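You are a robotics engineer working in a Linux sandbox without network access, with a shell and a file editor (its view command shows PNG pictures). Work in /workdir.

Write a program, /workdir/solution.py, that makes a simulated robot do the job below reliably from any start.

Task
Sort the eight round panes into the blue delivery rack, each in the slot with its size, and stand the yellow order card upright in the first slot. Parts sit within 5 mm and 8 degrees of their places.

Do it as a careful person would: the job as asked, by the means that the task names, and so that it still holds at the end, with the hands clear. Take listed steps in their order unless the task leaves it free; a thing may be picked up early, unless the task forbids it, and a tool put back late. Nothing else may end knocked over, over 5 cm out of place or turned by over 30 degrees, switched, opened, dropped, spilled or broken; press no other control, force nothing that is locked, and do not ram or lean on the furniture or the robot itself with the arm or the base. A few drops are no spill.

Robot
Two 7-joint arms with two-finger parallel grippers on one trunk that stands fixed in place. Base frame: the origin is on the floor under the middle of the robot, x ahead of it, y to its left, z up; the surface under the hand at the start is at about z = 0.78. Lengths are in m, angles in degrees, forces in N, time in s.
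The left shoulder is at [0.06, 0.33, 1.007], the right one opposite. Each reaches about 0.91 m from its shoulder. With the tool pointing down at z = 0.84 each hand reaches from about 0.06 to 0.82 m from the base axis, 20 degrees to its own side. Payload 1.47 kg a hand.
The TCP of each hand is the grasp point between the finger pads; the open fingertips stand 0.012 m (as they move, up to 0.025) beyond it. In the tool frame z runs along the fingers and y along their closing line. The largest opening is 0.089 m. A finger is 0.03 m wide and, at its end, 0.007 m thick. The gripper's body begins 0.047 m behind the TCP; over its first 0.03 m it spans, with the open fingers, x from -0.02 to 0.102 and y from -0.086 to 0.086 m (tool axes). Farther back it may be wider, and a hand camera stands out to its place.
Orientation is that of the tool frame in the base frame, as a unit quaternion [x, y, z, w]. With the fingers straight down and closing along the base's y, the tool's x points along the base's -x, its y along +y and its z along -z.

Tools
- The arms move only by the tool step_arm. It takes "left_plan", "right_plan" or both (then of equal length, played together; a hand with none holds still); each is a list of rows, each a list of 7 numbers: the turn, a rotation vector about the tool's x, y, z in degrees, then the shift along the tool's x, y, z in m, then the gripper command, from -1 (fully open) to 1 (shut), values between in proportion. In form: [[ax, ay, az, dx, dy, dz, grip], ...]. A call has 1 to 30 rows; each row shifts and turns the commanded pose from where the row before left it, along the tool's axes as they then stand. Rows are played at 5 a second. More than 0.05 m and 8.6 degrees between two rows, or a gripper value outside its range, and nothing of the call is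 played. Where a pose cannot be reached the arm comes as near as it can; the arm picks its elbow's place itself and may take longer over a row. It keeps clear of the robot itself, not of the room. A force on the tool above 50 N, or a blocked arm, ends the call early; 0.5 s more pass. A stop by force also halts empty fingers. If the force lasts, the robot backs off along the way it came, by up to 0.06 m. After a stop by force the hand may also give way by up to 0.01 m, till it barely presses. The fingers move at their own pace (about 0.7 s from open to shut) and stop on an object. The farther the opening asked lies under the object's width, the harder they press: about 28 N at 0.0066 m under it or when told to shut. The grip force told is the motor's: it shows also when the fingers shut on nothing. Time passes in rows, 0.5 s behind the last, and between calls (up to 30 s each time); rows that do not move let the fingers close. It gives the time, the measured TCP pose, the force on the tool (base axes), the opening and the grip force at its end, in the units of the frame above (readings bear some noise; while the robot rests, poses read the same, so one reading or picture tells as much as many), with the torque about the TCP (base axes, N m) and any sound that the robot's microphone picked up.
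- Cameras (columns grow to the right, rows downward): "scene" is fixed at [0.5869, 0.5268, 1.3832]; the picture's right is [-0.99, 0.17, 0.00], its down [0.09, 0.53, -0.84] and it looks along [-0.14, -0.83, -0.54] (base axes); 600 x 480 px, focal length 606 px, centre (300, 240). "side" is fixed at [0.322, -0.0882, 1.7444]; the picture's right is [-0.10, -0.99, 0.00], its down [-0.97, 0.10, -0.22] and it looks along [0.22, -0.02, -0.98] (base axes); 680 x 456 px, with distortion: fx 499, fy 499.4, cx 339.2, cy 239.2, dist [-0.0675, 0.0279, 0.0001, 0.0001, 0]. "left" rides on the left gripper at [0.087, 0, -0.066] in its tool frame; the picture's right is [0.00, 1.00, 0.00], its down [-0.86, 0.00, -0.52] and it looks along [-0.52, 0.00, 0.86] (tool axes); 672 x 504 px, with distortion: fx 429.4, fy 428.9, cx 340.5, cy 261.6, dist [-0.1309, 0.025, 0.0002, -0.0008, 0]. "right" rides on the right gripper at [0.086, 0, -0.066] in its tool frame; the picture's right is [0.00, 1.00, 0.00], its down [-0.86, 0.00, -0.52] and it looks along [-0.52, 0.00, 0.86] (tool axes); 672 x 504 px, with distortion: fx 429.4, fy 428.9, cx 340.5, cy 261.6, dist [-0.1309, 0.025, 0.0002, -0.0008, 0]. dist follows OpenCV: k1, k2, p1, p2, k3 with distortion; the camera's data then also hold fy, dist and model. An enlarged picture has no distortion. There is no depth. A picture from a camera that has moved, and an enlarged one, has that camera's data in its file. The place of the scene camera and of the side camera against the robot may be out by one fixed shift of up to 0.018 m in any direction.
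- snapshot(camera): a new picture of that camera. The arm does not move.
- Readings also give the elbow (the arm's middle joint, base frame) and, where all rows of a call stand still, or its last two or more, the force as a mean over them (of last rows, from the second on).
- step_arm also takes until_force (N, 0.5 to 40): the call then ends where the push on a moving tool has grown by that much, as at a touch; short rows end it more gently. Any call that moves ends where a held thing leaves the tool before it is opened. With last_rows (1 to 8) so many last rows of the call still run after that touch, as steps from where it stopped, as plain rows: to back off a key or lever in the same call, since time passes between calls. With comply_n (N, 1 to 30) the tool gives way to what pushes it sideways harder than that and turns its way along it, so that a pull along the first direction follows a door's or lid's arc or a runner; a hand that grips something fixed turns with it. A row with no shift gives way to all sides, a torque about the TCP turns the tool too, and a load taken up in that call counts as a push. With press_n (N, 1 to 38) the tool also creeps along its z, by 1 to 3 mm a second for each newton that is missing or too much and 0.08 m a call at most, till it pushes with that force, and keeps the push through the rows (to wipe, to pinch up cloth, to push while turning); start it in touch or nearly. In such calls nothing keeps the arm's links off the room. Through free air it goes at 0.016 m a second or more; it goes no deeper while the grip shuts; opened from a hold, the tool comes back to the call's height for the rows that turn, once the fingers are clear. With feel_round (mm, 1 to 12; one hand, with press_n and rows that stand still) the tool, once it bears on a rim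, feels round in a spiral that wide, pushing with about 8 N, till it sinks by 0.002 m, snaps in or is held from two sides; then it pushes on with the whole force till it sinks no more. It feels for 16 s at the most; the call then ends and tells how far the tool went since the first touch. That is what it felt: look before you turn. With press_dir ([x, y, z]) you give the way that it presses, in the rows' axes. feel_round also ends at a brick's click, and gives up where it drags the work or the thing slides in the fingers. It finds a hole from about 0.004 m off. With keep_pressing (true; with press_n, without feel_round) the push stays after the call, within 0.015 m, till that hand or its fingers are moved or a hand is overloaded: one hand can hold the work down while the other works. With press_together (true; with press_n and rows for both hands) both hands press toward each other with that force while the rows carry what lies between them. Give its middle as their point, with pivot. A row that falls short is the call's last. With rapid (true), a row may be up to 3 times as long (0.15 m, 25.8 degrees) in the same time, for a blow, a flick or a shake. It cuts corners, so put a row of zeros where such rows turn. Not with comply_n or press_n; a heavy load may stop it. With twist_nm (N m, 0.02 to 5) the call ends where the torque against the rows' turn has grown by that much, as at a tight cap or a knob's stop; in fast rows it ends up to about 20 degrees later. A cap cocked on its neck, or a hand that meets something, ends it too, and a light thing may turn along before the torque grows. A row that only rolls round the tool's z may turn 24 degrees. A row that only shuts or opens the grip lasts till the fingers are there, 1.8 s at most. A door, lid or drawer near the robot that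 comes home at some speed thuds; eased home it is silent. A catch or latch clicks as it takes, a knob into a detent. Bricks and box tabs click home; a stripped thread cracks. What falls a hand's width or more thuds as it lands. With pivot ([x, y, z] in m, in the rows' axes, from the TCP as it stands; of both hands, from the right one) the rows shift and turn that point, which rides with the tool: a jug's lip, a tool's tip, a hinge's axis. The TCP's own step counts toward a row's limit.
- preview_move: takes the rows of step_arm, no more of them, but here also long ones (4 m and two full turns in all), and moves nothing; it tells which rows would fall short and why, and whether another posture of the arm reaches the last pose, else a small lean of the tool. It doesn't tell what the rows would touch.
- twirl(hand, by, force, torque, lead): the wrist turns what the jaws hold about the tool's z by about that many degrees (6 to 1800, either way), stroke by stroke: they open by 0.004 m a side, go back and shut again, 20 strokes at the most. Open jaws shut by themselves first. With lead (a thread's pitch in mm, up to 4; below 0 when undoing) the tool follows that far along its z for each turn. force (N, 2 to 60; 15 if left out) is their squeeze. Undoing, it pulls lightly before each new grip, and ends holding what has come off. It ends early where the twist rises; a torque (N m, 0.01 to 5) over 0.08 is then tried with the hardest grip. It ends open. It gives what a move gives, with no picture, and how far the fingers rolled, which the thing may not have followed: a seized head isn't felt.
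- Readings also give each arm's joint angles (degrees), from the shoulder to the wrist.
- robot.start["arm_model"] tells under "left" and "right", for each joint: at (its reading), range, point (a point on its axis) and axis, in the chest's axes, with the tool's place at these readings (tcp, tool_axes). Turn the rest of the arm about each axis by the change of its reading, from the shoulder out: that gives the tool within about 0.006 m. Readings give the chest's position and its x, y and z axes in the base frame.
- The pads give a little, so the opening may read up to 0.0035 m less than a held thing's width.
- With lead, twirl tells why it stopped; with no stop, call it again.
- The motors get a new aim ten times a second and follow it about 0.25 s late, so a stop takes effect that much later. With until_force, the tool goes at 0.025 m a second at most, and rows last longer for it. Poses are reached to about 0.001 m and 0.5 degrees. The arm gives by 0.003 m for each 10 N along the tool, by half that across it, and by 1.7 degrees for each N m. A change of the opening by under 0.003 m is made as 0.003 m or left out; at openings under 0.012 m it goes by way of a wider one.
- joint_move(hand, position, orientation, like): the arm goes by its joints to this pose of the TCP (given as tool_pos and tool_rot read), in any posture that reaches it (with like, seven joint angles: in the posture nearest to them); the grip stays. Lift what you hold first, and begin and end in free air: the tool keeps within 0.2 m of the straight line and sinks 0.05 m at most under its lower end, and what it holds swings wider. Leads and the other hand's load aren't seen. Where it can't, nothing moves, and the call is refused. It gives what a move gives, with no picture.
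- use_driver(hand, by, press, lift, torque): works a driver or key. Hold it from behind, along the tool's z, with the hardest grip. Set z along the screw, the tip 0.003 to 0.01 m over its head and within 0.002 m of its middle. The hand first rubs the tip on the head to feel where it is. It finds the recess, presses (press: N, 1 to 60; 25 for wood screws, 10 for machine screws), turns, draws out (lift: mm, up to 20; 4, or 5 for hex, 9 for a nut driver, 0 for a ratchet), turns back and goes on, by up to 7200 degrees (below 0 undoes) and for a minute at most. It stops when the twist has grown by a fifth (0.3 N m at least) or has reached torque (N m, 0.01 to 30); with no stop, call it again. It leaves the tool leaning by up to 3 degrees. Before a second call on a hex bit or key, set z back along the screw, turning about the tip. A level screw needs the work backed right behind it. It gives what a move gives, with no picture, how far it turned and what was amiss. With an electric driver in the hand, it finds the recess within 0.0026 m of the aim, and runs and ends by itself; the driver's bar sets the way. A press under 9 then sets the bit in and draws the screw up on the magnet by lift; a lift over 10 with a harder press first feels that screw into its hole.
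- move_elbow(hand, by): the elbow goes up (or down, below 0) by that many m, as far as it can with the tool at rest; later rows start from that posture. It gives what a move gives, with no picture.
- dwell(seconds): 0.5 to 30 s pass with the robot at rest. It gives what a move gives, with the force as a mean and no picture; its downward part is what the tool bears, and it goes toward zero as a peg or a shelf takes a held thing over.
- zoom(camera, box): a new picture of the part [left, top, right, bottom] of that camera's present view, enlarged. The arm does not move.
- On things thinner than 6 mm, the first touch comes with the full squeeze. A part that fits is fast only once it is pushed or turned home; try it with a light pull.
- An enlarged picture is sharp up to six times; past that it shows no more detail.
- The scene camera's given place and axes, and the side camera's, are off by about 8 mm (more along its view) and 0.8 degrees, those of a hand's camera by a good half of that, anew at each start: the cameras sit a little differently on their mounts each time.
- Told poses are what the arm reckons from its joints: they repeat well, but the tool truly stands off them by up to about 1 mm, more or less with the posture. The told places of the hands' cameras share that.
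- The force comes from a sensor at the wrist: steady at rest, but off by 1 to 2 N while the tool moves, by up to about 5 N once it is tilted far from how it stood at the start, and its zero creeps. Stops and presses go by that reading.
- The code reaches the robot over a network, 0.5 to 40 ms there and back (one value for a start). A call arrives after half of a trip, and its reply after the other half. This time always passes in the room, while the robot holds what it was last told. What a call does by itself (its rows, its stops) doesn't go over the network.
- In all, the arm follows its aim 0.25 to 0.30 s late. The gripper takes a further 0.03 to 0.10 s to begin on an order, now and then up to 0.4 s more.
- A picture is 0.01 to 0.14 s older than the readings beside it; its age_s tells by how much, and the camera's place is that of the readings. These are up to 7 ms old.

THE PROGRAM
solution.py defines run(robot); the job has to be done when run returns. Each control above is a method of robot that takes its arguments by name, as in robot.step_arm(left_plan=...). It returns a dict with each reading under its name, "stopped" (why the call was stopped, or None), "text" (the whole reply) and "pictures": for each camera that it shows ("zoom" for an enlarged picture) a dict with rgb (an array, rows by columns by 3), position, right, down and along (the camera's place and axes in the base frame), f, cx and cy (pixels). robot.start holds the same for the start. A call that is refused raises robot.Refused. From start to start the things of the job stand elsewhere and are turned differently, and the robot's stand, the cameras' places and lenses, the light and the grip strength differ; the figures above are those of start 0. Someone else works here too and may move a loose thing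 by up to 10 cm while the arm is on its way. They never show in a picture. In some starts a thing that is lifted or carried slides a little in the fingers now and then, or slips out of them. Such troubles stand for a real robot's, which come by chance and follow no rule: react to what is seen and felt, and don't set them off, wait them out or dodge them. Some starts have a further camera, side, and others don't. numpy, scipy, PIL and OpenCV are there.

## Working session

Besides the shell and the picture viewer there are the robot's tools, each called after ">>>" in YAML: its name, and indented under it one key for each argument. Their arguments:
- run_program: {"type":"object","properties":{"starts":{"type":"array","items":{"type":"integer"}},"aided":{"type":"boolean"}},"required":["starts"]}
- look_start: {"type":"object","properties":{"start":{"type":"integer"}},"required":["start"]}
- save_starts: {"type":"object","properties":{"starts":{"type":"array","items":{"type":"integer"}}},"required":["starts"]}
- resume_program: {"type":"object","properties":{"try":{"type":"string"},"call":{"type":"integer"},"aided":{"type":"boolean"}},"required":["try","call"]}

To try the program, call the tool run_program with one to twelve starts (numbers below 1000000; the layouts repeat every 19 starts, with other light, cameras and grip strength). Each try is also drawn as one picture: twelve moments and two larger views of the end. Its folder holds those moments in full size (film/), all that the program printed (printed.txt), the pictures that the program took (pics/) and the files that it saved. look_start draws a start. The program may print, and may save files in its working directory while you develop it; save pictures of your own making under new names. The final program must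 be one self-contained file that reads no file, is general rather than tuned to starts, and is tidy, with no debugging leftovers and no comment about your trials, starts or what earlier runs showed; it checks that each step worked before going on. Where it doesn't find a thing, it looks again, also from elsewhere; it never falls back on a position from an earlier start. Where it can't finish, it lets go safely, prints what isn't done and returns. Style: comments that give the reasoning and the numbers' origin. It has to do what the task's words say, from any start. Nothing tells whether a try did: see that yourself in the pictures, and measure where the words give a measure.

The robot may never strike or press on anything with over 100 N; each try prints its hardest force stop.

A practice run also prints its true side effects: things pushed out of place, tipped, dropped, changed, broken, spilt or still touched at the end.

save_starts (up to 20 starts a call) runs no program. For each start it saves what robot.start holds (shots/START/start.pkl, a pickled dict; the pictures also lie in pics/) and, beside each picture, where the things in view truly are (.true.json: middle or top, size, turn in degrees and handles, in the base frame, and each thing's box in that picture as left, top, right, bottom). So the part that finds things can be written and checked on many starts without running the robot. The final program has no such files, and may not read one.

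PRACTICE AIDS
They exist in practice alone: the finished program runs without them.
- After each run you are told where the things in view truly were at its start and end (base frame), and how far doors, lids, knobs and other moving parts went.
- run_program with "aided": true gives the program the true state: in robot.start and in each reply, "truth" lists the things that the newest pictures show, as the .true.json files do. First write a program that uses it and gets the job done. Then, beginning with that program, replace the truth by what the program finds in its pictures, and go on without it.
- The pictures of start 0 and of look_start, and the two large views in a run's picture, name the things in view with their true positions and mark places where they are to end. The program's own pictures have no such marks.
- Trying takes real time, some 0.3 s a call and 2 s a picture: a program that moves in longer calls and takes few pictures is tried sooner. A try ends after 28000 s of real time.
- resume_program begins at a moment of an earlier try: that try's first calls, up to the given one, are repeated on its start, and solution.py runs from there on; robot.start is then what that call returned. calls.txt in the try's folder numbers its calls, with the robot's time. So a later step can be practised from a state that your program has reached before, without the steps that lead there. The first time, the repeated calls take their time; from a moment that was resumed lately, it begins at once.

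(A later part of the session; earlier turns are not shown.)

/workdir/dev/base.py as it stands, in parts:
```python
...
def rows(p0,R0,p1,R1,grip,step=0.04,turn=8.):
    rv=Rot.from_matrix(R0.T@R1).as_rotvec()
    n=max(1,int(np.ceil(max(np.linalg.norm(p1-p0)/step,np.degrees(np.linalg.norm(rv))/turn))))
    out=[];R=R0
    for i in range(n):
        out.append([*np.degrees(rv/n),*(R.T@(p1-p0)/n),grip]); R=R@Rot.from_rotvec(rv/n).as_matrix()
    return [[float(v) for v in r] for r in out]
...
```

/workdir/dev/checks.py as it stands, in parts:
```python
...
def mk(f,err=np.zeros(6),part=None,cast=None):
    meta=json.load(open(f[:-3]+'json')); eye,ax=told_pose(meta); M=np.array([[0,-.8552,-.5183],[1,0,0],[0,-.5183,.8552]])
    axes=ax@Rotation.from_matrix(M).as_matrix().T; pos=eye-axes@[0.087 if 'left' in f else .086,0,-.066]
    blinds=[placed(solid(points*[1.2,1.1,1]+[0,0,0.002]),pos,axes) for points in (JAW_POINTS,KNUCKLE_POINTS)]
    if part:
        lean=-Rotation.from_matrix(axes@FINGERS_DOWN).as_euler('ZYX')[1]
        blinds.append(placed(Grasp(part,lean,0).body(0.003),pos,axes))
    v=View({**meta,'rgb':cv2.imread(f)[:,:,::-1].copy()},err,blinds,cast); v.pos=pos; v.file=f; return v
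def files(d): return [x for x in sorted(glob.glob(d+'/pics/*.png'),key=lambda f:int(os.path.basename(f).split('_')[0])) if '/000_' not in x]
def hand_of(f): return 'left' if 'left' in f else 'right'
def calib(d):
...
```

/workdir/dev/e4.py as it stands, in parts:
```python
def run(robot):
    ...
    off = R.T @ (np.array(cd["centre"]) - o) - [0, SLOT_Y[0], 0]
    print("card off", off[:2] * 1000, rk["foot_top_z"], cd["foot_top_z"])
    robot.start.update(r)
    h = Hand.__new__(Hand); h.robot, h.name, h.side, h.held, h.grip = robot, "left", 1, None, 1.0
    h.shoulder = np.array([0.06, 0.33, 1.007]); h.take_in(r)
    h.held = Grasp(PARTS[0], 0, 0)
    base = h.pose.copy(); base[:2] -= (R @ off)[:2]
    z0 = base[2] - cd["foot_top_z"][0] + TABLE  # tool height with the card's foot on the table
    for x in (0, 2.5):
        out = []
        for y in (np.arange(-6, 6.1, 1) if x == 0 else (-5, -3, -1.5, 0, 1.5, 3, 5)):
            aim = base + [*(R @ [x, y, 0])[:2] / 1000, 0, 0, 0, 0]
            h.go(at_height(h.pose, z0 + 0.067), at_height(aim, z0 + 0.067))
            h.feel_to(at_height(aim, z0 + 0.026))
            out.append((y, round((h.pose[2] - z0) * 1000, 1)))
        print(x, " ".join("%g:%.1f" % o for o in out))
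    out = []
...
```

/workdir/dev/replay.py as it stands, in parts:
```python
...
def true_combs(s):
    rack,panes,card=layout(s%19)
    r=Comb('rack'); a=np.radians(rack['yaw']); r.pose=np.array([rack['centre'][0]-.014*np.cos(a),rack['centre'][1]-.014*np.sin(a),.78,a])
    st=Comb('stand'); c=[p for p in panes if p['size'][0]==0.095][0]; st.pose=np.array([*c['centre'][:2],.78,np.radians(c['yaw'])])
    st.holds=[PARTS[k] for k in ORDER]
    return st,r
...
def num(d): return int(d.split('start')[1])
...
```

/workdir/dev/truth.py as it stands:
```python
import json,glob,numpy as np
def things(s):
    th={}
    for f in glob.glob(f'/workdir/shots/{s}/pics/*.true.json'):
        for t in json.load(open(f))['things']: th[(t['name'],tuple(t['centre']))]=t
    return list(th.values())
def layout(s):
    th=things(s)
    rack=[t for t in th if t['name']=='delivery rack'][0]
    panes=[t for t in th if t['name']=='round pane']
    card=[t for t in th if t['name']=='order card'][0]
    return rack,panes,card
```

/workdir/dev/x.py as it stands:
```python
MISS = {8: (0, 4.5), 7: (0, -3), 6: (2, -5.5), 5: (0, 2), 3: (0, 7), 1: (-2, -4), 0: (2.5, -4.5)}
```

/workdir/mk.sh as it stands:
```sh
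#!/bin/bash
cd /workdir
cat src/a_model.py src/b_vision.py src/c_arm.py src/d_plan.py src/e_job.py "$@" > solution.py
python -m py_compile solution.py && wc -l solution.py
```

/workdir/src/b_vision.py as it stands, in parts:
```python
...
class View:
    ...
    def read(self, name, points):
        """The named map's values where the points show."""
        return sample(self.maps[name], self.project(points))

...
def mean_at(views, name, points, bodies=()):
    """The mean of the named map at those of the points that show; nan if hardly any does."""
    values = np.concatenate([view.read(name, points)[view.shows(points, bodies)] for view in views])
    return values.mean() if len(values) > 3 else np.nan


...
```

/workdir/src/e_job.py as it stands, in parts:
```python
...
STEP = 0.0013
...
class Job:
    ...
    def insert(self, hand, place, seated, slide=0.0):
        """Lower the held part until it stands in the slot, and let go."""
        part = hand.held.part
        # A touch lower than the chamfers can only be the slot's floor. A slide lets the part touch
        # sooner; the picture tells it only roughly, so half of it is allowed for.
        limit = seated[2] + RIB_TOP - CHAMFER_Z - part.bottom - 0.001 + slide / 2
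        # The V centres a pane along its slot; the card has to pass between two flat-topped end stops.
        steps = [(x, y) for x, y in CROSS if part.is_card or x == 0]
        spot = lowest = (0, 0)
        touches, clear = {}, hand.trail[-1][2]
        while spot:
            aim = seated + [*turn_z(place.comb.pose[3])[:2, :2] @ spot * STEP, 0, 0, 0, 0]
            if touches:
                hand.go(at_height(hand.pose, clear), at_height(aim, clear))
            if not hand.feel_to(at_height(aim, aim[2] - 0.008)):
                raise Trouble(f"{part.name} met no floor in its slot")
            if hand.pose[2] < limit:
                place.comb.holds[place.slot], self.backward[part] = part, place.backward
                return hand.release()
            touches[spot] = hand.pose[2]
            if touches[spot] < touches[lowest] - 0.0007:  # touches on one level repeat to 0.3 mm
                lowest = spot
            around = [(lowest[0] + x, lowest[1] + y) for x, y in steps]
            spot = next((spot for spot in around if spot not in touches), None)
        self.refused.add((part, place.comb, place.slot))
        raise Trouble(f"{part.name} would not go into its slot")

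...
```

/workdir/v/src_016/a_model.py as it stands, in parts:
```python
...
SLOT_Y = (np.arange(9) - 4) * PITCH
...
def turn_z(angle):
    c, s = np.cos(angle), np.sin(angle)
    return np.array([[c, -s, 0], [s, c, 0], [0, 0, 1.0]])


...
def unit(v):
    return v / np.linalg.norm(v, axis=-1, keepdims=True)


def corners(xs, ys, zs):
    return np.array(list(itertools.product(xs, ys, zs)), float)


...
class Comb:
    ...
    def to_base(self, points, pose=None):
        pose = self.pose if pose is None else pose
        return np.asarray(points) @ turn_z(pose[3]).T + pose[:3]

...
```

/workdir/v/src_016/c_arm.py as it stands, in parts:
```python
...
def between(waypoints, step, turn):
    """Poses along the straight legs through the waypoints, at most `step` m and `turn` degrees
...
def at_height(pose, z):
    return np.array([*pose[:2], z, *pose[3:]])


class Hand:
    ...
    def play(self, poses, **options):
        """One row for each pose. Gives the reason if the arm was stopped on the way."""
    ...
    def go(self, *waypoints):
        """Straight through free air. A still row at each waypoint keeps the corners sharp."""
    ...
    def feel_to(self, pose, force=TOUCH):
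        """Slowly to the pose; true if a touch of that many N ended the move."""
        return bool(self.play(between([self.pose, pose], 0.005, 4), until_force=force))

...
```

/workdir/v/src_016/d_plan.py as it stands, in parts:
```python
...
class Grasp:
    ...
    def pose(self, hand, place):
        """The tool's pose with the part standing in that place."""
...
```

```bash
cd /workdir; cat > dev/t58.py <<'E'
import pickle,glob,numpy as np,sys
np.set_printoptions(precision=1,suppress=True,linewidth=200)
H=[]
for f in sorted(glob.glob('/workdir/runs/%s/log.pkl'%sys.argv[1])):
    L=pickle.load(open(f,'rb')); z=None
    for n,name,k,r,p in L:
        if name!='step_arm': continue
        h='left' if 'left_plan' in k else 'right'; rows=k[h+'_plan']
        if len(rows)==1 and not any(rows[0][:6]):
            if rows[0][6]==1: z=r[h+'_tool_pos'][2]; g=r[h+'_finger_gap']
            elif z: H.append(((r[h+'_tool_pos'][2]-z)*1000,g<.003,f.split('/')[-2])); z=None
h=np.array([x[0] for x in H]); print(len(h),np.histogram(h,[-20,-4,-2,0,2,4,6,8,12,20,50]))
print([(round(a),b,c) for a,b,c in H if a>4])
E
python dev/t58.py '01[0-5]*'
```

```text
206 (array([ 0,  1, 28, 97,  5, 12, 12,  4,  7,  6]), array([-20,  -4,  -2,   0,   2,   4,   6,   8,  12,  20,  50]))
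[(7, False, '010_start0'), (8, False, '010_start0'), (14, False, '010_start0'), (7, False, '010_start0'), (6, False, '010_start0'), (14, True, '010_start0'), (5, False, '010_start16'), (5, False, '010_start16'), (11, True, '010_start16'), (167, True, '010_start16'), (7, True, '010_start2'), (7, False, '010_start5'), (5, False, '010_start5'), (23, False, '010_start5'), (9, True, '010_start5'), (173, False, '011_start21'), (7, False, '011_start21'), (5, False, '011_start21'), (27, False, '011_start22'), (177, False, '011_start22'), (21, False, '011_start22'), (22, False, '011_start22'), (8, False, '011_start22'), (6, True, '011_start22'), (7, False, '011_start23'), (12, True, '011_start23'), (10, False, '011_start24'), (6, False, '011_start24'), (9, False, '011_start24'), (50, False, '011_start24'), (6, False, '011_start25'), (8, False, '011_start26'), (4, False, '011_start26'), (13, False, '011_start26'), (14, False, '011_start26'), (5, False, '011_start26'), (44, True, '011_start26'), (5, False, '011_start30'), (7, False, '011_start30'), (6, False, '011_start30'), (174, False, '013_start1'), (25, False, '013_start1'), (154, False, '013_start1'), (178, False, '013_start1'), (167, True, '013_start1'), (178, False, '013_start10'), (178, False, '013_start10'), (181, False, '013_start10'), (167, True, '013_start10'), (5, False, '013_start12'), (14, False, '013_start12'), (178, False, '013_start12'), (179, False, '013_start12'), (181, False, '013_start12'), (166, True, '013_start12'), (115, False, '013_start17'), (177, False, '013_start17'), (177, False, '013_start17'), (174, False, '013_start4'), (177, False, '013_start4'), (178, False, '013_start4'), (12, False, '013_start4'), (179, False, '013_start4'), (6, True, '013_start4'), (176, False, '013_start8'), (176, False, '013_start8'),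 (177, False, '013_start8'), (165, True, '013_start8')]
```

```bash
cd /workdir; python - <<'E'
def sub(f,a,b):
    s=open(f).read(); assert s.count(a)==1,(f,a,s.count(a)); open(f,'w').write(s.replace(a,b))
J='src/e_job.py'
sub(J,'''            aim = seated + [*turn_z(place.comb.pose[3])[:2, :2] @ spot * STEP, 0, 0, 0, 0]
''','''            aim = seated + [*turn_z(place.comb.pose[3])[:2, :2] @ spot * STEP, -0.008, 0, 0, 0]
''')
sub(J,'''            if not hand.feel_to(at_height(aim, aim[2] - 0.008)):
''','''            if not hand.feel_to(aim):
''')
sub(J,'''            if hand.pose[2] < limit:
''','''            if hand.pose[2] < limit:
                if hand.pose[2] > seated[2] + slide + 0.004:  # it may merely have rubbed on a wall
                    hand.feel_to(aim)
''')
sub(J,'''        # A touch lower than the chamfers can only be the slot's floor. A slide lets the part touch
''','''        # A touch lower than the chamfers can only be within the slot. A slide lets the part touch
''')
E
sed -n '/def insert/,/def pick/p' src/e_job.py
echo 'MISS = {8: (0, 4.5), 7: (0, -6), 6: (2, -5.5), 5: (0, 2), 3: (0, 5), 1: (-2, -4), 0: (-2.5, 4.5)}' > dev/x.py
./mk.sh dev/logger.py dev/aided.py dev/x.py; awk 'length>120' src/*
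```

```text
    def insert(self, hand, place, seated, slide=0.0):
        """Lower the held part until it stands in the slot, and let go."""
        part = hand.held.part
        # A touch lower than the chamfers can only be within the slot. A slide lets the part touch
        # sooner; the picture tells it only roughly, so half of it is allowed for.
        limit = seated[2] + RIB_TOP - CHAMFER_Z - part.bottom - 0.001 + slide / 2
        # The V centres a pane along its slot; the card has to pass between two flat-topped end stops.
        steps = [(x, y) for x, y in CROSS if part.is_card or x == 0]
        spot = lowest = (0, 0)
        touches, clear = {}, hand.trail[-1][2]
        while spot:
            aim = seated + [*turn_z(place.comb.pose[3])[:2, :2] @ spot * STEP, -0.008, 0, 0, 0]
            if touches:
                hand.go(at_height(hand.pose, clear), at_height(aim, clear))
            if not hand.feel_to(aim):
                raise Trouble(f"{part.name} met no floor in its slot")
            if hand.pose[2] < limit:
                if hand.pose[2] > seated[2] + slide + 0.004:  # it may merely have rubbed on a wall
                    hand.feel_to(aim)
                place.comb.holds[place.slot], self.backward[part] = part, place.backward
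                return hand.release()
            touches[spot] = hand.pose[2]
            if touches[spot] < touches[lowest] - 0.0007:  # touches on one level repeat to 0.3 mm
                lowest = spot
            around = [(lowest[0] + x, lowest[1] + y) for x, y in steps]
            spot = next((spot for spot in around if spot not in touches), None)
        self.refused.add((part, place.comb, place.slot))
        raise Trouble(f"{part.name} would not go into its slot")

    def pick(self, hand, grasp, way):
1238 solution.py
```

>>> run_program:
  starts: [50,51]
  aided: true

```text
start 50: the program ran to its end; ended at 969 s after 548 calls; force stops 0; side effects: none; picture: runs/020_start50/film.png
truly, at the start (base frame, m): delivery rack middle [0.571, -0.055, 0.809], turned -160.0 degrees; round pane middle [0.425, 0.234, 0.854], turned -90.0 degrees; round pane middle [0.456, 0.234, 0.837], turned -90.0 degrees; round pane middle [0.487, 0.234, 0.866], turned -90.0 degrees; round pane middle [0.518, 0.233, 0.849], turned -90.0 degrees; round pane middle [0.549, 0.233, 0.878], turned -90.0 degrees; round pane middle [0.58, 0.233, 0.843], turned -90.0 degrees; round pane middle [0.611, 0.233, 0.872], turned -90.0 degrees; round pane middle [0.642, 0.233, 0.86], turned -90.0 degrees; order card middle [0.394, 0.234, 0.842], turned -90.0 degrees; pane stand middle [0.518, 0.233, 0.809], turned -90.0 degrees
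truly, at the end (base frame, m): delivery rack middle [0.571, -0.055, 0.809], turned -160.0 degrees; round pane middle [0.584, -0.051, 0.854], turned -160.0 degrees; round pane middle [0.552, 0.037, 0.837], turned -160.0 degrees; round pane middle [0.605, -0.109, 0.866], turned -160.0 degrees; round pane middle [0.574, -0.022, 0.849], turned -160.0 degrees; round pane middle [0.626, -0.167, 0.877], turned -160.0 degrees; round pane middle [0.563, 0.008, 0.843], turned -160.0 degrees; round pane middle [0.616, -0.138, 0.872], turned -160.0 degrees; round pane middle [0.595, -0.08, 0.86], turned -160.0 degrees; order card middle [0.543, 0.066, 0.853], turned -160.0 degrees
S 30 1.2 041638275 --------- 0.35 0.22
   insert 67 the 135 mm pane calls 3 height 11.6
   insert 88 the 125 mm pane calls 3 height 3.8
   insert 152 the 95 mm pane calls 14 height -0.5
   insert 206 the 75 mm pane calls 3 height 2.4
   check 225 rack 0.77 [ 0.79  2.65 -0.41]
Looking again: the order card would not go into its slot.
S 288 1.7 --------- -12345678 0.71 0.18
Looking again: the order card would not go into its slot.
S 355 1.7 --------- -12345678 0.58 0.19
Looking again: the order card would not go into its slot.
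S 422 1.8 --------- -12345678 0.66 0.15
   insert 429 the order card calls 39 height 18.8
   insert 487 the order card calls 33 height 1.3
S 547 1.9 --------- 012345678 0.60 0.16
The eight panes and the order card stand in their slots.

start 51: the program ran to its end; ended at 577 s after 318 calls; force stops 0; side effects: none; picture: runs/020_start51/film.png
truly, at the start (base frame, m): delivery rack middle [0.571, -0.038, 0.809], turned -2.0 degrees; round pane middle [0.516, 0.256, 0.854], turned -102.0 degrees; round pane middle [0.546, 0.25, 0.837], turned -102.0 degrees; round pane middle [0.577, 0.244, 0.866], turned -102.0 degrees; round pane middle [0.607, 0.237, 0.849], turned -102.0 degrees; round pane middle [0.637, 0.231, 0.878], turned -102.0 degrees; round pane middle [0.668, 0.225, 0.843], turned -102.0 degrees; round pane middle [0.698, 0.219, 0.872], turned -102.0 degrees; round pane middle [0.728, 0.213, 0.86], turned -102.0 degrees; order card middle [0.485, 0.262, 0.842], turned -102.0 degrees; pane stand middle [0.607, 0.237, 0.809], turned -102.0 degrees
truly, at the end (base frame, m): delivery rack middle [0.571, -0.038, 0.809], turned -2.0 degrees; round pane middle [0.557, -0.038, 0.854], turned -2.0 degrees; round pane middle [0.554, -0.13, 0.837], turned -2.0 degrees; round pane middle [0.56, 0.024, 0.866], turned -2.0 degrees; round pane middle [0.556, -0.069, 0.849], turned -2.0 degrees; round pane middle [0.563, 0.086, 0.878], turned -2.0 degrees; round pane middle [0.555, -0.1, 0.843], turned -2.0 degrees; round pane middle [0.561, 0.055, 0.872], turned -2.0 degrees; round pane middle [0.559, -0.007, 0.86], turned -3.0 degrees; order card middle [0.551, -0.161, 0.842], turned -2.0 degrees
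S 28 1.5 041638275 --------- 0.57 0.17
   insert 83 the 125 mm pane calls 13 height 2.1
   insert 154 the 95 mm pane calls 3 height 5.2
   insert 198 the 75 mm pane calls 3 height 4.9
Looking again: the order card would not go into its slot.
S 280 1.3 --------- -12345678 0.41 0.13
   insert 287 the order card calls 3 height 8.5
S 317 1.4 --------- 012345678 0.46 0.13
The eight panes and the order card stand in their slots.
```

```bash
cd /workdir; cat > dev/t59.py <<'E'
import pickle,sys,numpy as np
np.set_printoptions(precision=1,suppress=True,linewidth=200)
L=pickle.load(open('/workdir/runs/%s/log.pkl'%sys.argv[1],'rb')); a,b=int(sys.argv[2]),int(sys.argv[3]); out=[]
for n,name,k,r,p in L:
    if not a<=n<=b: continue
    if name=='step_arm' and k.get('until_force') and r['stopped']:
        h='left' if 'left_plan' in k else 'right'; P=np.array(r[h+'_tool_pos'])*1000; out.append('%d:%.1f'%(n,P[2]-800))
    for t in r.get('truth') or []:
        if t['name']=='order card' and name=='snapshot' and (out or '-v' in sys.argv): print(*out); out=[]; print(n,{k:v for k,v in t.items() if k in('centre','yaw','tilt','foot_top_z')})
E
python dev/t59.py 020_start50 220 548; echo; python dev/t59.py 020_start51 205 320; ls runs/020_start50/pics | sort -n | tail -22 | tr '\n' ' '
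```

```text
229:91.6 231:93.8 233:93.8 235:93.7 237:92.3 239:93.7 241:93.8 243:93.7 245:91.6 247:93.7 249:93.7 251:93.6 253:91.5 255:92.4 257:93.6 259:93.8 261:91.4
264 {'centre': [0.489, 0.218, 1.104], 'yaw': -140.0, 'tilt': 10, 'foot_top_z': [1.07, 1.137]}
296:91.1 298:93.7 300:93.8 302:93.7 304:93.6 306:93.4 308:93.5 310:93.4 312:91.0 314:93.4 316:93.6 318:93.8 320:91.4 322:93.4 324:93.4 326:93.2 328:91.4
331 {'centre': [0.489, 0.218, 1.104], 'yaw': -140.0, 'tilt': 10, 'foot_top_z': [1.07, 1.138]}
363:91.1 365:93.3 367:93.2 369:93.3 371:93.3 373:93.4 375:93.0 377:93.4 379:91.0 381:93.4 383:93.4 385:93.6 387:91.0 389:93.2 391:93.2 393:93.4 395:91.1
398 {'centre': [0.489, 0.218, 1.104], 'yaw': -140.0, 'tilt': 10, 'foot_top_z': [1.07, 1.137]}
430:91.2 432:93.0 434:92.9 436:93.2 438:92.7 440:92.9 442:92.9 444:92.9 446:90.7 448:93.1 450:92.9 452:93.0 454:90.4 456:89.8 458:89.8 460:89.0 462:88.5 464:88.2 466:88.0 467:87.9
473 {'centre': [0.395, 0.234, 0.853], 'yaw': -90.0, 'tilt': 21, 'foot_top_z': [0.814, 0.892]}
488:91.8 490:94.0 492:94.0 494:93.7 496:93.8 498:93.7 500:93.4 502:93.4 504:91.6 506:93.5 508:93.4 510:93.1 512:89.9 514:89.2 516:89.6 518:88.0 519:70.4
524 {'centre': [0.543, 0.066, 0.853], 'yaw': -160.0, 'tilt': 21, 'foot_top_z': [0.814, 0.892]}

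221:91.1 223:95.9 225:95.9 227:95.9 229:93.7 231:95.6 233:95.7 235:95.7 237:93.5 239:95.8 241:93.8 243:96.0 245:93.5 247:92.7 249:95.9 251:95.9 253:93.3
256 {'centre': [0.47, 0.18, 1.102], 'yaw': 123.0, 'tilt': 15, 'foot_top_z': [1.069, 1.136]}
288:82.8 289:79.2
294 {'centre': [0.551, -0.161, 0.842], 'yaw': -2.0, 'tilt': 3, 'foot_top_z': [0.814, 0.87]}
577_left.json 577_left.png 579_left.json 579_left.png 581_left.json 581_left.png 583_left.json 583_left.png 585_left.json 585_left.png 589_right.json 589_right.png 591_right.json 591_right.png 593_right.json 593_right.png 595_right.json 595_right.png 597_right.json 597_right.png 599_right.json 599_right.png 
```

```bash
cd /workdir; python - <<'E'
s=open('dev/e4.py').read()
s=s[:s.index("    for x in (0, 2.5):")]+'''    def tilt():
        t = [t for t in robot.snapshot(camera="scene")["truth"] if t["name"] == "order card"][0]
        return t["tilt"], round((t["foot_top_z"][1] - t["foot_top_z"][0]) * 1000)
    def touch(x, y, step, force=4):
        aim = base + [*(R @ [x, y, 0])[:2] / 1000, 0, 0, 0, 0]
        h.go(at_height(h.pose, z0 + 0.077), at_height(aim, z0 + 0.077))
        h.play(between([h.pose, at_height(aim, z0 + 0.047)], step, 4), until_force=force)
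        return round((h.pose[2] - z0) * 1000, 1)
    for step, force in ((0.0011, 4), (0.002, 4), (0.005, 4)):
        print(step, [touch(-3, 0.5, step, force) for _ in range(6)], tilt())
    print("rib", [touch(0, 15, 0.005, 4) for _ in range(2)], tilt())
    print("rib", [touch(0, 15, 0.005, 15) for _ in range(1)], tilt())
'''
open('dev/e5.py','w').write(s.replace('print("%g','print("%g'))
E
sed -i 's/print(step, \[touch(-3, 0.5, step, force) for _ in range(6)\], tilt())/print(step, *[touch(-3, 0.5, step, force) for _ in range(6)], tilt())/; s/print("rib", \[/print("rib", *[/' dev/e5.py; ./mk.sh dev/e5.py
```

```text
1185 solution.py
```

>>> resume_program:
  try: "016_start50"
  call: 213
  aided: true

```text
start 50: the program ran to its end; ended at 468 s after 50 calls; force stops 0; side effects: pr slip is still touched; picture: runs/021_start50/film.png
truly, at the start (base frame, m): delivery rack middle [0.571, -0.055, 0.809], turned -160.0 degrees; round pane middle [0.425, 0.234, 0.854], turned -90.0 degrees; round pane middle [0.456, 0.234, 0.837], turned -90.0 degrees; round pane middle [0.487, 0.234, 0.866], turned -90.0 degrees; round pane middle [0.518, 0.233, 0.849], turned -90.0 degrees; round pane middle [0.549, 0.233, 0.878], turned -90.0 degrees; round pane middle [0.58, 0.233, 0.843], turned -90.0 degrees; round pane middle [0.611, 0.233, 0.872], turned -90.0 degrees; round pane middle [0.642, 0.233, 0.86], turned -90.0 degrees; order card middle [0.394, 0.234, 0.842], turned -90.0 degrees; pane stand middle [0.518, 0.233, 0.809], turned -90.0 degrees
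truly, at the end (base frame, m): delivery rack middle [0.571, -0.055, 0.809], turned -160.0 degrees; round pane middle [0.584, -0.051, 0.854], turned -160.0 degrees; round pane middle [0.552, 0.037, 0.837], turned -160.0 degrees; round pane middle [0.605, -0.109, 0.866], turned -160.0 degrees; round pane middle [0.574, -0.022, 0.849], turned -160.0 degrees; round pane middle [0.627, -0.167, 0.878], turned -160.0 degrees; round pane middle [0.563, 0.007, 0.843], turned -160.0 degrees; round pane middle [0.616, -0.138, 0.872], turned -160.0 degrees; round pane middle [0.595, -0.08, 0.86], turned -160.0 degrees; order card middle [0.548, 0.052, 0.867], turned -160.0 degrees; pane stand middle [0.519, 0.234, 0.809], turned -90.0 degrees; leaflet middle [0.809, 0.096, 0.913], turned -89.0 degrees; curled sandpaper middle [0.721, -0.282, 0.801], its own corners [[0.758, -0.307, 0.83], [0.683, -0.26, 0.83], [0.692, -0.244, 0.81], [0.767, -0.29, 0.809]], 36% lying open
card off [1.23 4.14] [0.78, 0.839] [0.865, 0.921]
0.0011 56.9 56.9 56.9 56.6 56.6 56.8 (0, 56)
0.002 56.8 56.6 56.9 57.1 56.5 57.0 (0, 56)
0.005 56.6 56.7 56.4 56.8 56.4 56.3 (1, 57)
rib 59.0 58.8 (0, 56)
rib 58.5 (1, 56)
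```

```bash
cd /workdir; cat > dev/t60.py <<'E'
import pickle,sys,numpy as np
from scipy.spatial.transform import Rotation
np.set_printoptions(precision=1,suppress=True,linewidth=200)
L=pickle.load(open('/workdir/runs/%s/log.pkl'%sys.argv[1],'rb')); a,b=int(sys.argv[2]),int(sys.argv[3]); c=np.array(eval(sys.argv[4]))*1000; yaw=np.radians(float(sys.argv[5]))
R=np.array([[np.cos(yaw),-np.sin(yaw)],[np.sin(yaw),np.cos(yaw)]])
for n,name,k,r,p in L:
    if a<=n<=b and name=='step_arm' and k.get('until_force') and r['stopped']:
        h='left' if 'left_plan' in k else 'right'; P=np.array(r[h+'_tool_pos'])*1000; A=Rotation.from_quat(r[h+'_tool_rot']).as_matrix(); P=P+27*A[:,2]
        print(n,R.T@(P[:2]-c),'%.1f'%(P[2]-780-28),'F',np.array(r[h+'_ft_force']),'T',(np.array(r[h+'_ft_torque'])[:2]@R*100),r[h+'_finger_gap'],r[h+'_grasp_force'])
E
python dev/t60.py 020_start50 444 470 '[.395,.234]' -90;  python dev/t60.py 020_start50 506 522 '[.5415,.066]' -160
```

```text
444 [-1.6  7. ] 57.9 F [-0.6  0.9 -0.1] T [  4. -10.] 0.0015 19.1
446 [-2.   1.2] 55.7 F [-0.6  0.8  0.1] T [ 3. -7.] 0.0015 19.0
448 [1.9 4.4] 58.1 F [-0.6  0.7  0.3] T [  9. -13.] 0.0015 19.1
450 [-5.7  4.7] 57.9 F [-0.6  0.7  0.3] T [  5. -14.] 0.0015 19.1
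452 [-2.5  8.8] 58.0 F [-0.6  0.6 -0.2] T [  5. -10.] 0.0015 18.7
454 [-1.9 -0.2] 55.4 F [-0.5  0.6 -0.7] T [  6. -11.] 0.0015 18.8
456 [-0.5  1.4] 54.8 F [-0.5  0.6 -0.3] T [ 6. -7.] 0.0015 18.5
458 [-3.6  0.5] 54.8 F [-0.4  0.6 -0.4] T [ 5. -9.] 0.0015 18.9
460 [-1.6 -0.4] 54.0 F [-0.5  0.6 -0.7] T [  7. -10.] 0.0015 18.9
462 [-0.5 -0.8] 53.5 F [-0.4  0.6 -0.4] T [ 6. -9.] 0.0015 18.9
464 [-3.5 -0.8] 53.2 F [-0.3  0.5 -0.5] T [  4. -10.] 0.0015 19.5
466 [-4.5 -0.2] 53.0 F [-0.3  0.4 -0.5] T [ 5. -8.] 0.0015 18.5
467 [-4.4 -0.1] 52.9 F [-0.5  0.7  0.2] T [ 4. -3.] 0.0015 18.7
506 [1.1 6. ] 58.5 F [-0.2  0.6  0.1] T [4.2 2.7] 0.0015 18.9
508 [-6.4  6.9] 58.4 F [-0.1  0.6  0.2] T [7.6 0.4] 0.0015 19.2
510 [-2.6  9.4] 58.1 F [-0.1  0.7  0. ] T [ 6.9 -1.5] 0.0015 19.2
512 [-2.8  2.6] 54.9 F [-0.2  1.3 -0.1] T [7.6 0.4] 0.0015 19.1
514 [-2.   2.1] 54.2 F [-0.7  1.7 -0.2] T [3.5 0.9] 0.0015 18.8
516 [-3.9  2.3] 54.6 F [-0.7  1.6  0.4] T [2.9 2.1] 0.0015 18.9
518 [-2.6  1.2] 53.0 F [-0.5  0.6 -0.6] T [9.6 2.9] 0.0015 19.2
519 [-2.   1.3] 35.4 F [-1.3  1.2  0.2] T [6.8 3.9] 0.0015 19.1
```

```bash
cd /workdir; cat dev/drops.py; python dev/drops.py 2>&1 | tail -30; grep -l "slipped" runs/*/printed.txt | xargs grep -c slipped; grep -h "slid " runs/01[4-6]*/printed.txt | wc -l
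```

```text
# emulate a slip: the fingers open at a random row of the rise or the carry
class Dropper(Logged):
    want = None; rng = None
    def __getattr__(s, name):
        call = super().__getattr__(name)
        def f(**k):
            if name == "step_arm" and s.want is not None and "until_force" not in k:
                key = next(iter(k)); rows = k[key]
                if rows[0][6] == 1 and len(rows) > 2:
                    if s.want < len(rows):
                        rows = [r[:6] + [1 if i < s.want else 0.7] for i, r in enumerate(rows[:s.want + 3])]
                        s.want = None; r = call(**{key: rows}); s.where = r[key[:-4] + "tool_pos"]
                        s.r.dwell(seconds=3)
                        return {**r, "stopped": "left the tool"}
                    s.want -= len(rows)
            return call(**k)
        return f
class DropJob(Watched):
    def work(s):
        for hand in s.hands: hand.release()
        s.survey(); rng = np.random.default_rng(int(s.stand.pose[0] * 1e5))
        drop = set(rng.choice(9, 4, replace=False))
        while part := s.next_part():
            s.robot.want = int(rng.integers(0, 18)) if part.slot in drop else None; k = s.robot.want
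            try: s.deliver(part)
            except Trouble as t:
                for hand in s.hands: hand.withdraw()
                if "slipped" not in str(t): print("skip", part.name, t); s.attempts[part] = 99; continue
                T = s.robot.snapshot(camera="scene")["truth"]
                for t in T:
                    if t["name"] == ("order card" if part.is_card else "round pane") and abs(max(t["size"]) - 2 * part.half_width) < .003:
                        c = np.array(t["centre"])
                        print("DROP", part.slot, k, "at", np.array(s.robot.where), "->", c.round(3).tolist(), "tilt", t["tilt"], *[(turn_z(b.pose[3]).T @ (c - b.pose[:3]) * 1000).round() for b in s.combs])
                        break
                else: print("DROP", part.slot, k, "gone")
                if s.holder() is None and s.where(part): s.where(part)[0].holds[s.where(part)[1]] = None
Job = DropJob; Logged = Dropper
Traceback (most recent call last):
  File "/workdir/dev/drops.py", line 3, in <module>
    class Dropper(Logged):
                  ^^^^^^
NameError: name 'Logged' is not defined
runs/009_start11/printed.txt:1
runs/009_start18/printed.txt:1
runs/009_start7/printed.txt:1
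runs/010_start16/printed.txt:1
runs/011_start21/printed.txt:1
runs/011_start22/printed.txt:1
runs/011_start24/printed.txt:1
runs/011_start26/printed.txt:1
runs/014_start37/printed.txt:1
10
```

```bash
cd /workdir; for r in 009_start11 009_start18 009_start7 010_start16 011_start21 011_start22 011_start24 011_start26 014_start37; do echo == $r; grep -E "slipped|Not done|The eight|DROP" runs/$r/printed.txt | cut -c1-200; done; echo; cat runs/013*/printed.txt | grep DROP | cut -c1-200
```

```text
== 009_start11
Looking again: the order card slipped out of the fingers.
The eight panes and the order card stand in their slots.
== 009_start18
Looking again: the 135 mm pane slipped out of the fingers.
The eight panes and the order card stand in their slots.
== 009_start7
Looking again: the 115 mm pane slipped out of the fingers.
The eight panes and the order card stand in their slots.
== 010_start16
Looking again: the order card slipped out of the fingers.
Not done: the order card is in no slot.
Not done: the 85 mm pane stands in slot 7 of the stand.
Not done: the 115 mm pane stands in slot 8 of the rack.
Not done: the 135 mm pane stands in slot 8 of the stand.
== 011_start21
Looking again: the 125 mm pane slipped out of the fingers.
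The eight panes and the order card stand in their slots.
== 011_start22
Looking again: the 135 mm pane slipped out of the fingers.
Not done: the 85 mm pane stands in slot 7 of the stand.
Not done: the 115 mm pane stands in slot 9 of the stand.
Not done: the 135 mm pane is in no slot.
== 011_start24
Looking again: the 75 mm pane slipped out of the fingers.
The eight panes and the order card stand in their slots.
== 011_start26
Looking again: the order card slipped out of the fingers.
The eight panes and the order card stand in their slots.
== 014_start37
Looking again: the order card slipped out of the fingers.
The eight panes and the order card stand in their slots.

DROP 8 16 at [ 0.45 -0.02  1.12] -> [0.461, 0.01, 0.853] tilt 90 [132. -20.  73.] [139.  16.  73.]
DROP 6 1 at [0.47 0.14 1.08] -> [0.471, 0.142, 0.866] tilt 90 [  0. -31.  86.] [259. -38.  86.]
DROP 5 10 at [0.59 0.07 1.09] -> [0.554, 0.068, 0.831] tilt 121 [61. 63. 51.] [161. -91.  51.]
DROP 0 15 at [0.48 0.06 1.04] -> [0.532, 0.042, 0.801] tilt 137 [89. 45. 21.] [144. -62.  21.]
DROP 4 11 at [0.47 0.02 1.08] -> [0.541, -0.08, 0.809] tilt 149 [221. -18.  29.] [113.  12.  29.]
DROP 3 17 at [ 0.55 -0.05  1.07] -> [0.567, -0.039, 0.798] tilt 20 [183.  12.  18.] [159.  -2.  18.]
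DROP 1 3 at [0.47 0.13 1.05] -> [0.487, -0.049, 0.818] tilt 89 [184. -69.  38.] [131.  74.  38.]
DROP 0 10 at [0.47 0.04 1.04] -> [0.372, -0.009, 0.781] tilt 90 [ 130. -180.    1.] [137. 196.   1.]
DROP 4 16 at [ 0.55 -0.03  1.08] -> [0.557, -0.04, 0.858] tilt 20 [273.  40.  78.] [ 22. -19.  78.]
DROP 2 9 at [0.57 0.1  1.06] -> [0.506, 0.082, 0.82] tilt 68 [152. -12.  40.] [  28. -151.   40.]
DROP 1 2 at [0.46 0.22 1.05] -> [0.456, 0.234, 0.837] tilt 90 [ -1. -63.  57.] [  23. -311.   57.]
DROP 0 6 at [0.44 0.19 1.04] -> [0.393, 0.234, 0.842] tilt 2 [   0. -126.   62.] [  82. -332.   62.]
DROP 8 2 at [0.56 0.03 1.06] -> [0.555, 0.071, 0.877] tilt 90 [-1. 31. 97.] [-237.   96.   97.]
DROP 6 2 at [0.5  0.05 1.1 ] -> [0.498, 0.048, 0.866] tilt 90 [ -0. -31.  86.] [-226.   35.   86.]
DROP 4 12 at [ 0.51 -0.18  1.08] -> [0.579, -0.056, 0.789] tilt 7 [126.   5.   9.] [-108.   93.    9.]
DROP 8 8 at [ 0.49 -0.02  1.12] -> [0.432, -0.059, 0.789] tilt 175 [136. -40.   9.] [165.  65.   9.]
DROP 7 12 at [ 0.51 -0.06  1.11] -> [0.512, -0.091, 0.81] tilt 167 [154.  44.  30.] [145. -19.  30.]
DROP 3 3 at [0.49 0.07 1.07] -> [0.494, 0.066, 0.849] tilt 90 [ 2. -0. 69.] [299.  23.  69.]
DROP 1 13 at [ 0.48 -0.05  1.05] -> [0.475, -0.005, 0.816] tilt 51 [75. -6. 36.] [226.  31.  36.]
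DROP 8 3 at [0.61 0.02 1.12] -> [0.622, 0.079, 0.878] tilt 91 [-1. 29. 98.] [  64. -274.   98.]
DROP 6 9 at [ 0.55 -0.03  1.1 ] -> [0.58, 0.097, 0.883] tilt 45 [-11. -15. 103.] [ 110. -273.  103.]
DROP 4 11 at [0.52 0.04 1.08] -> [0.51, 0.055, 0.892] tilt 90 [ 42. -77. 112.] [ 157. -205.  112.]
DROP 0 17 at [0.53 0.03 1.04] -> [0.499, 0.01, 0.795] tilt 97 [ 88. -80.  15.] [ 148. -160.   15.]
```

```bash
cd /workdir; cat dev/replay.py | head -40; cat > dev/t61.py <<'E'
from checks import *
def lifted(comb,slot,views,z0,z1,minf):
    n=turn_z(comb.pose[3])[:,1]; c=comb.to_base([0,SLOT_Y[slot],.09])
    V=[v for v in views if abs(unit(v.eye-c)@n)>minf]
    if not V: return np.nan,np.nan,0
    f=lambda xs,zs: mean_at(V,'card',comb.to_base(corners(xs,[SLOT_Y[slot]],zs)))
    return f(np.linspace(-.03,.03,7),np.linspace(.065,.085,5)), max(f(s*np.linspace(.005,.02,4),np.linspace(z0,z1,3)) for s in (1,-1)), len(V)
D=sorted(glob.glob('/workdir/runs/01[4-6]_start*'))+['/workdir/runs/020_start50','/workdir/runs/020_start51']
for d in D[int(sys.argv[1])::2]:
    F=files(d); C=calib(d); st,rk=true_combs(num(d)); st.pose,rk.pose=C['poses']; out=[]
    for comb,G in ((st,F[:12]),(rk,F[-12:])):
        V=[mk(f,C[hand_of(f)][0],None,C[hand_of(f)][1]) for f in G]
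        out+=['%.2f %.2f %d'%lifted(comb,0,V,.097,.103,m) for m in (0,.3)]
    print(d[-11:],' | '.join(out),flush=True)
E
./mk.sh; cd dev; python t61.py 0 > ../v/a0.txt & python t61.py 1 > ../v/a1.txt; wait; sort ../v/a0.txt ../v/a1.txt
```

```text
import sys,pickle,time,glob,json,os; sys.path.insert(0,'/workdir/dev')
from truth import *
exec(''.join(open(f'/workdir/src/{n}.py').read() for n in ('a_model','b_vision','c_arm','d_plan')))
np.set_printoptions(precision=2,suppress=True,linewidth=220)
ORDER=(0,4,1,6,3,8,2,7,5)
def true_combs(s):
    rack,panes,card=layout(s%19)
    r=Comb('rack'); a=np.radians(rack['yaw']); r.pose=np.array([rack['centre'][0]-.014*np.cos(a),rack['centre'][1]-.014*np.sin(a),.78,a])
    st=Comb('stand'); c=[p for p in panes if p['size'][0]==0.095][0]; st.pose=np.array([*c['centre'][:2],.78,np.radians(c['yaw'])])
    st.holds=[PARTS[k] for k in ORDER]
    return st,r
class Shot: pass
def shots(d):
    "hand-camera snapshots of a run: n, hand, picture(), pose, axes, gap, truth"
    L=pickle.load(open(d+'/log.pkl','rb')); files=[f for f in sorted(glob.glob(d+'/pics/*.png'),key=lambda f:int(os.path.basename(f).split('_')[0])) if '/000_' not in f]
    out=[];last=None;k=0
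    for n,name,args,r,p in L:
        if 'left_tool_pos' in r: last=r
        for cam,meta in p.items():
            f=files[k];k+=1; assert f.endswith(cam+'.png'),(f,cam)
            if cam not in('left','right'): continue
            s=Shot(); s.n,s.hand,s.file,s.meta,s.truth=n,cam,f,meta,r.get('truth')
            s.gap=last[cam+'_finger_gap']
            eye,ax=told_pose(meta); M=np.array([[0,-.8552,-.5183],[1,0,0],[0,-.5183,.8552]])
            s.axes=ax@Rotation.from_matrix(M).as_matrix().T; s.pos=eye-s.axes@[0.087 if cam=='left' else .086,0,-.066]
            s.told=np.array(last[cam+'_tool_pos']); out.append(s)
    return out
def view_of(s,error=np.zeros(6),extra=(),cast=None):
    blinds=[placed(solid(points*[1.2,1.1,1]+[0,0,0.002]),s.pos,s.axes) for points in (JAW_POINTS,KNUCKLE_POINTS)]
    return View({**s.meta,'rgb':cv2.imread(s.file)[:,:,::-1]},error,blinds+list(extra),cast)
def errors(d):
    f=d+'/err.pkl'
    if not os.path.exists(f):
        S=shots(d)[:12]; e={}; cs=true_combs(int(d.split('start')[1]))
        for h in ('left','right'):
            V=[view_of(s) for s in S if s.hand==h]; e[h]=mount_error(V); e[h+'0']=e[h].copy()
            V=[view_of(s,e[h]) for s in S if s.hand==h]
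            high=np.mean([fit_comb(c,c.pose,V,free_height=True)[0][2] for c in cs])-TABLE
            e[h][:3]+=high*np.array([0,-.52,.86])
        pickle.dump(e,open(f,'wb'))
1157 solution.py
014_start31 0.93 0.11 12 | 0.99 0.07 6 | 1.00 0.31 12 | 1.00 0.00 7
014_start32 1.00 0.53 12 | 1.00 0.11 5 | 0.99 0.39 12 | 0.97 0.00 8
014_start33 1.00 0.61 12 | 1.00 0.00 2 | 1.00 0.36 12 | 1.00 0.00 9
014_start34 0.90 0.11 12 | 0.88 0.12 10 | 1.00 0.32 12 | 1.00 0.09 11
014_start35 0.98 0.61 12 | 0.94 0.12 4 | 0.99 0.64 12 | 1.00 0.29 8
014_start36 0.98 0.62 12 | 0.96 0.21 6 | 1.00 0.34 12 | 1.00 0.04 8
014_start37 0.98 0.40 12 | 0.96 0.05 7 | 0.88 0.18 12 | 0.76 0.02 5
014_start38 0.99 0.59 12 | 0.98 0.22 6 | 1.00 0.34 12 | 1.00 0.12 7
014_start39 0.93 0.50 12 | 0.93 0.25 8 | 0.98 0.61 12 | 1.00 0.21 5
014_start40 0.97 0.52 12 | 0.95 0.02 8 | 1.00 0.16 12 | 1.00 0.12 7
015_start41 0.99 0.36 12 | 0.99 0.24 8 | 0.99 0.00 12 | 0.98 0.00 10
015_start42 0.93 0.38 12 | 0.90 0.06 8 | 1.00 0.35 12 | 1.00 0.03 6
015_start43 0.89 0.25 12 | 0.84 0.03 8 | 1.00 0.00 12 | 1.00 0.00 10
015_start44 0.98 0.57 12 | 0.94 0.20 4 | 0.96 0.75 12 | 1.00 0.39 4
015_start45 0.98 0.60 12 | 0.95 0.19 5 | 1.00 0.27 12 | 0.99 0.08 5
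015_start46 1.00 0.59 12 | 1.00 0.31 5 | 0.98 0.21 12 | 1.00 0.01 6
015_start47 1.00 0.49 12 | 1.00 0.15 4 | 1.00 0.26 12 | 1.00 0.00 6
015_start48 0.99 0.47 12 | 0.97 0.26 5 | 0.95 0.06 12 | 1.00 0.17 8
015_start49 0.90 0.17 12 | 0.84 0.05 8 | 1.00 0.30 12 | 1.00 0.01 7
015_start52 1.00 0.65 12 | 1.00 0.00 2 | 1.00 0.26 12 | 1.00 0.01 9
016_start50 0.96 0.35 12 | 0.97 0.01 6 | 0.02 0.08 12 | 0.03 0.12 9
016_start51 0.99 0.57 12 | 1.00 0.18 5 | 0.98 0.73 12 | 0.95 0.00 8
016_start53 0.85 0.06 12 | 0.83 0.06 10 | 1.00 0.12 12 | 1.00 0.00 11
016_start54 0.98 0.58 12 | 0.95 0.15 4 | 1.00 0.39 12 | 1.00 0.02 8
016_start55 0.97 0.59 12 | 0.93 0.18 6 | 0.99 0.27 12 | 1.00 0.05 8
016_start56 0.98 0.47 12 | 0.97 0.27 7 | 0.95 0.54 12 | 0.89 0.15 5
016_start57 0.99 0.53 12 | 0.97 0.15 6 | 0.84 0.09 12 | 0.87 0.02 7
016_start58 0.97 0.38 12 | 0.95 0.03 8 | 1.00 0.38 12 | 1.00 0.19 5
016_start59 0.97 0.48 12 | 0.95 0.06 8 | 1.00 0.34 12 | 0.99 0.18 7
016_start60 0.99 0.54 12 | 0.99 0.37 8 | 0.98 0.10 12 | 0.96 0.04 10
020_start50 0.75 0.01 12 | 1.00 0.01 6 | 1.00 0.99 12 | 1.00 0.99 7
020_start51 0.99 0.52 12 | 1.00 0.11 4 | 0.98 0.26 12 | 0.97 0.00 8
```

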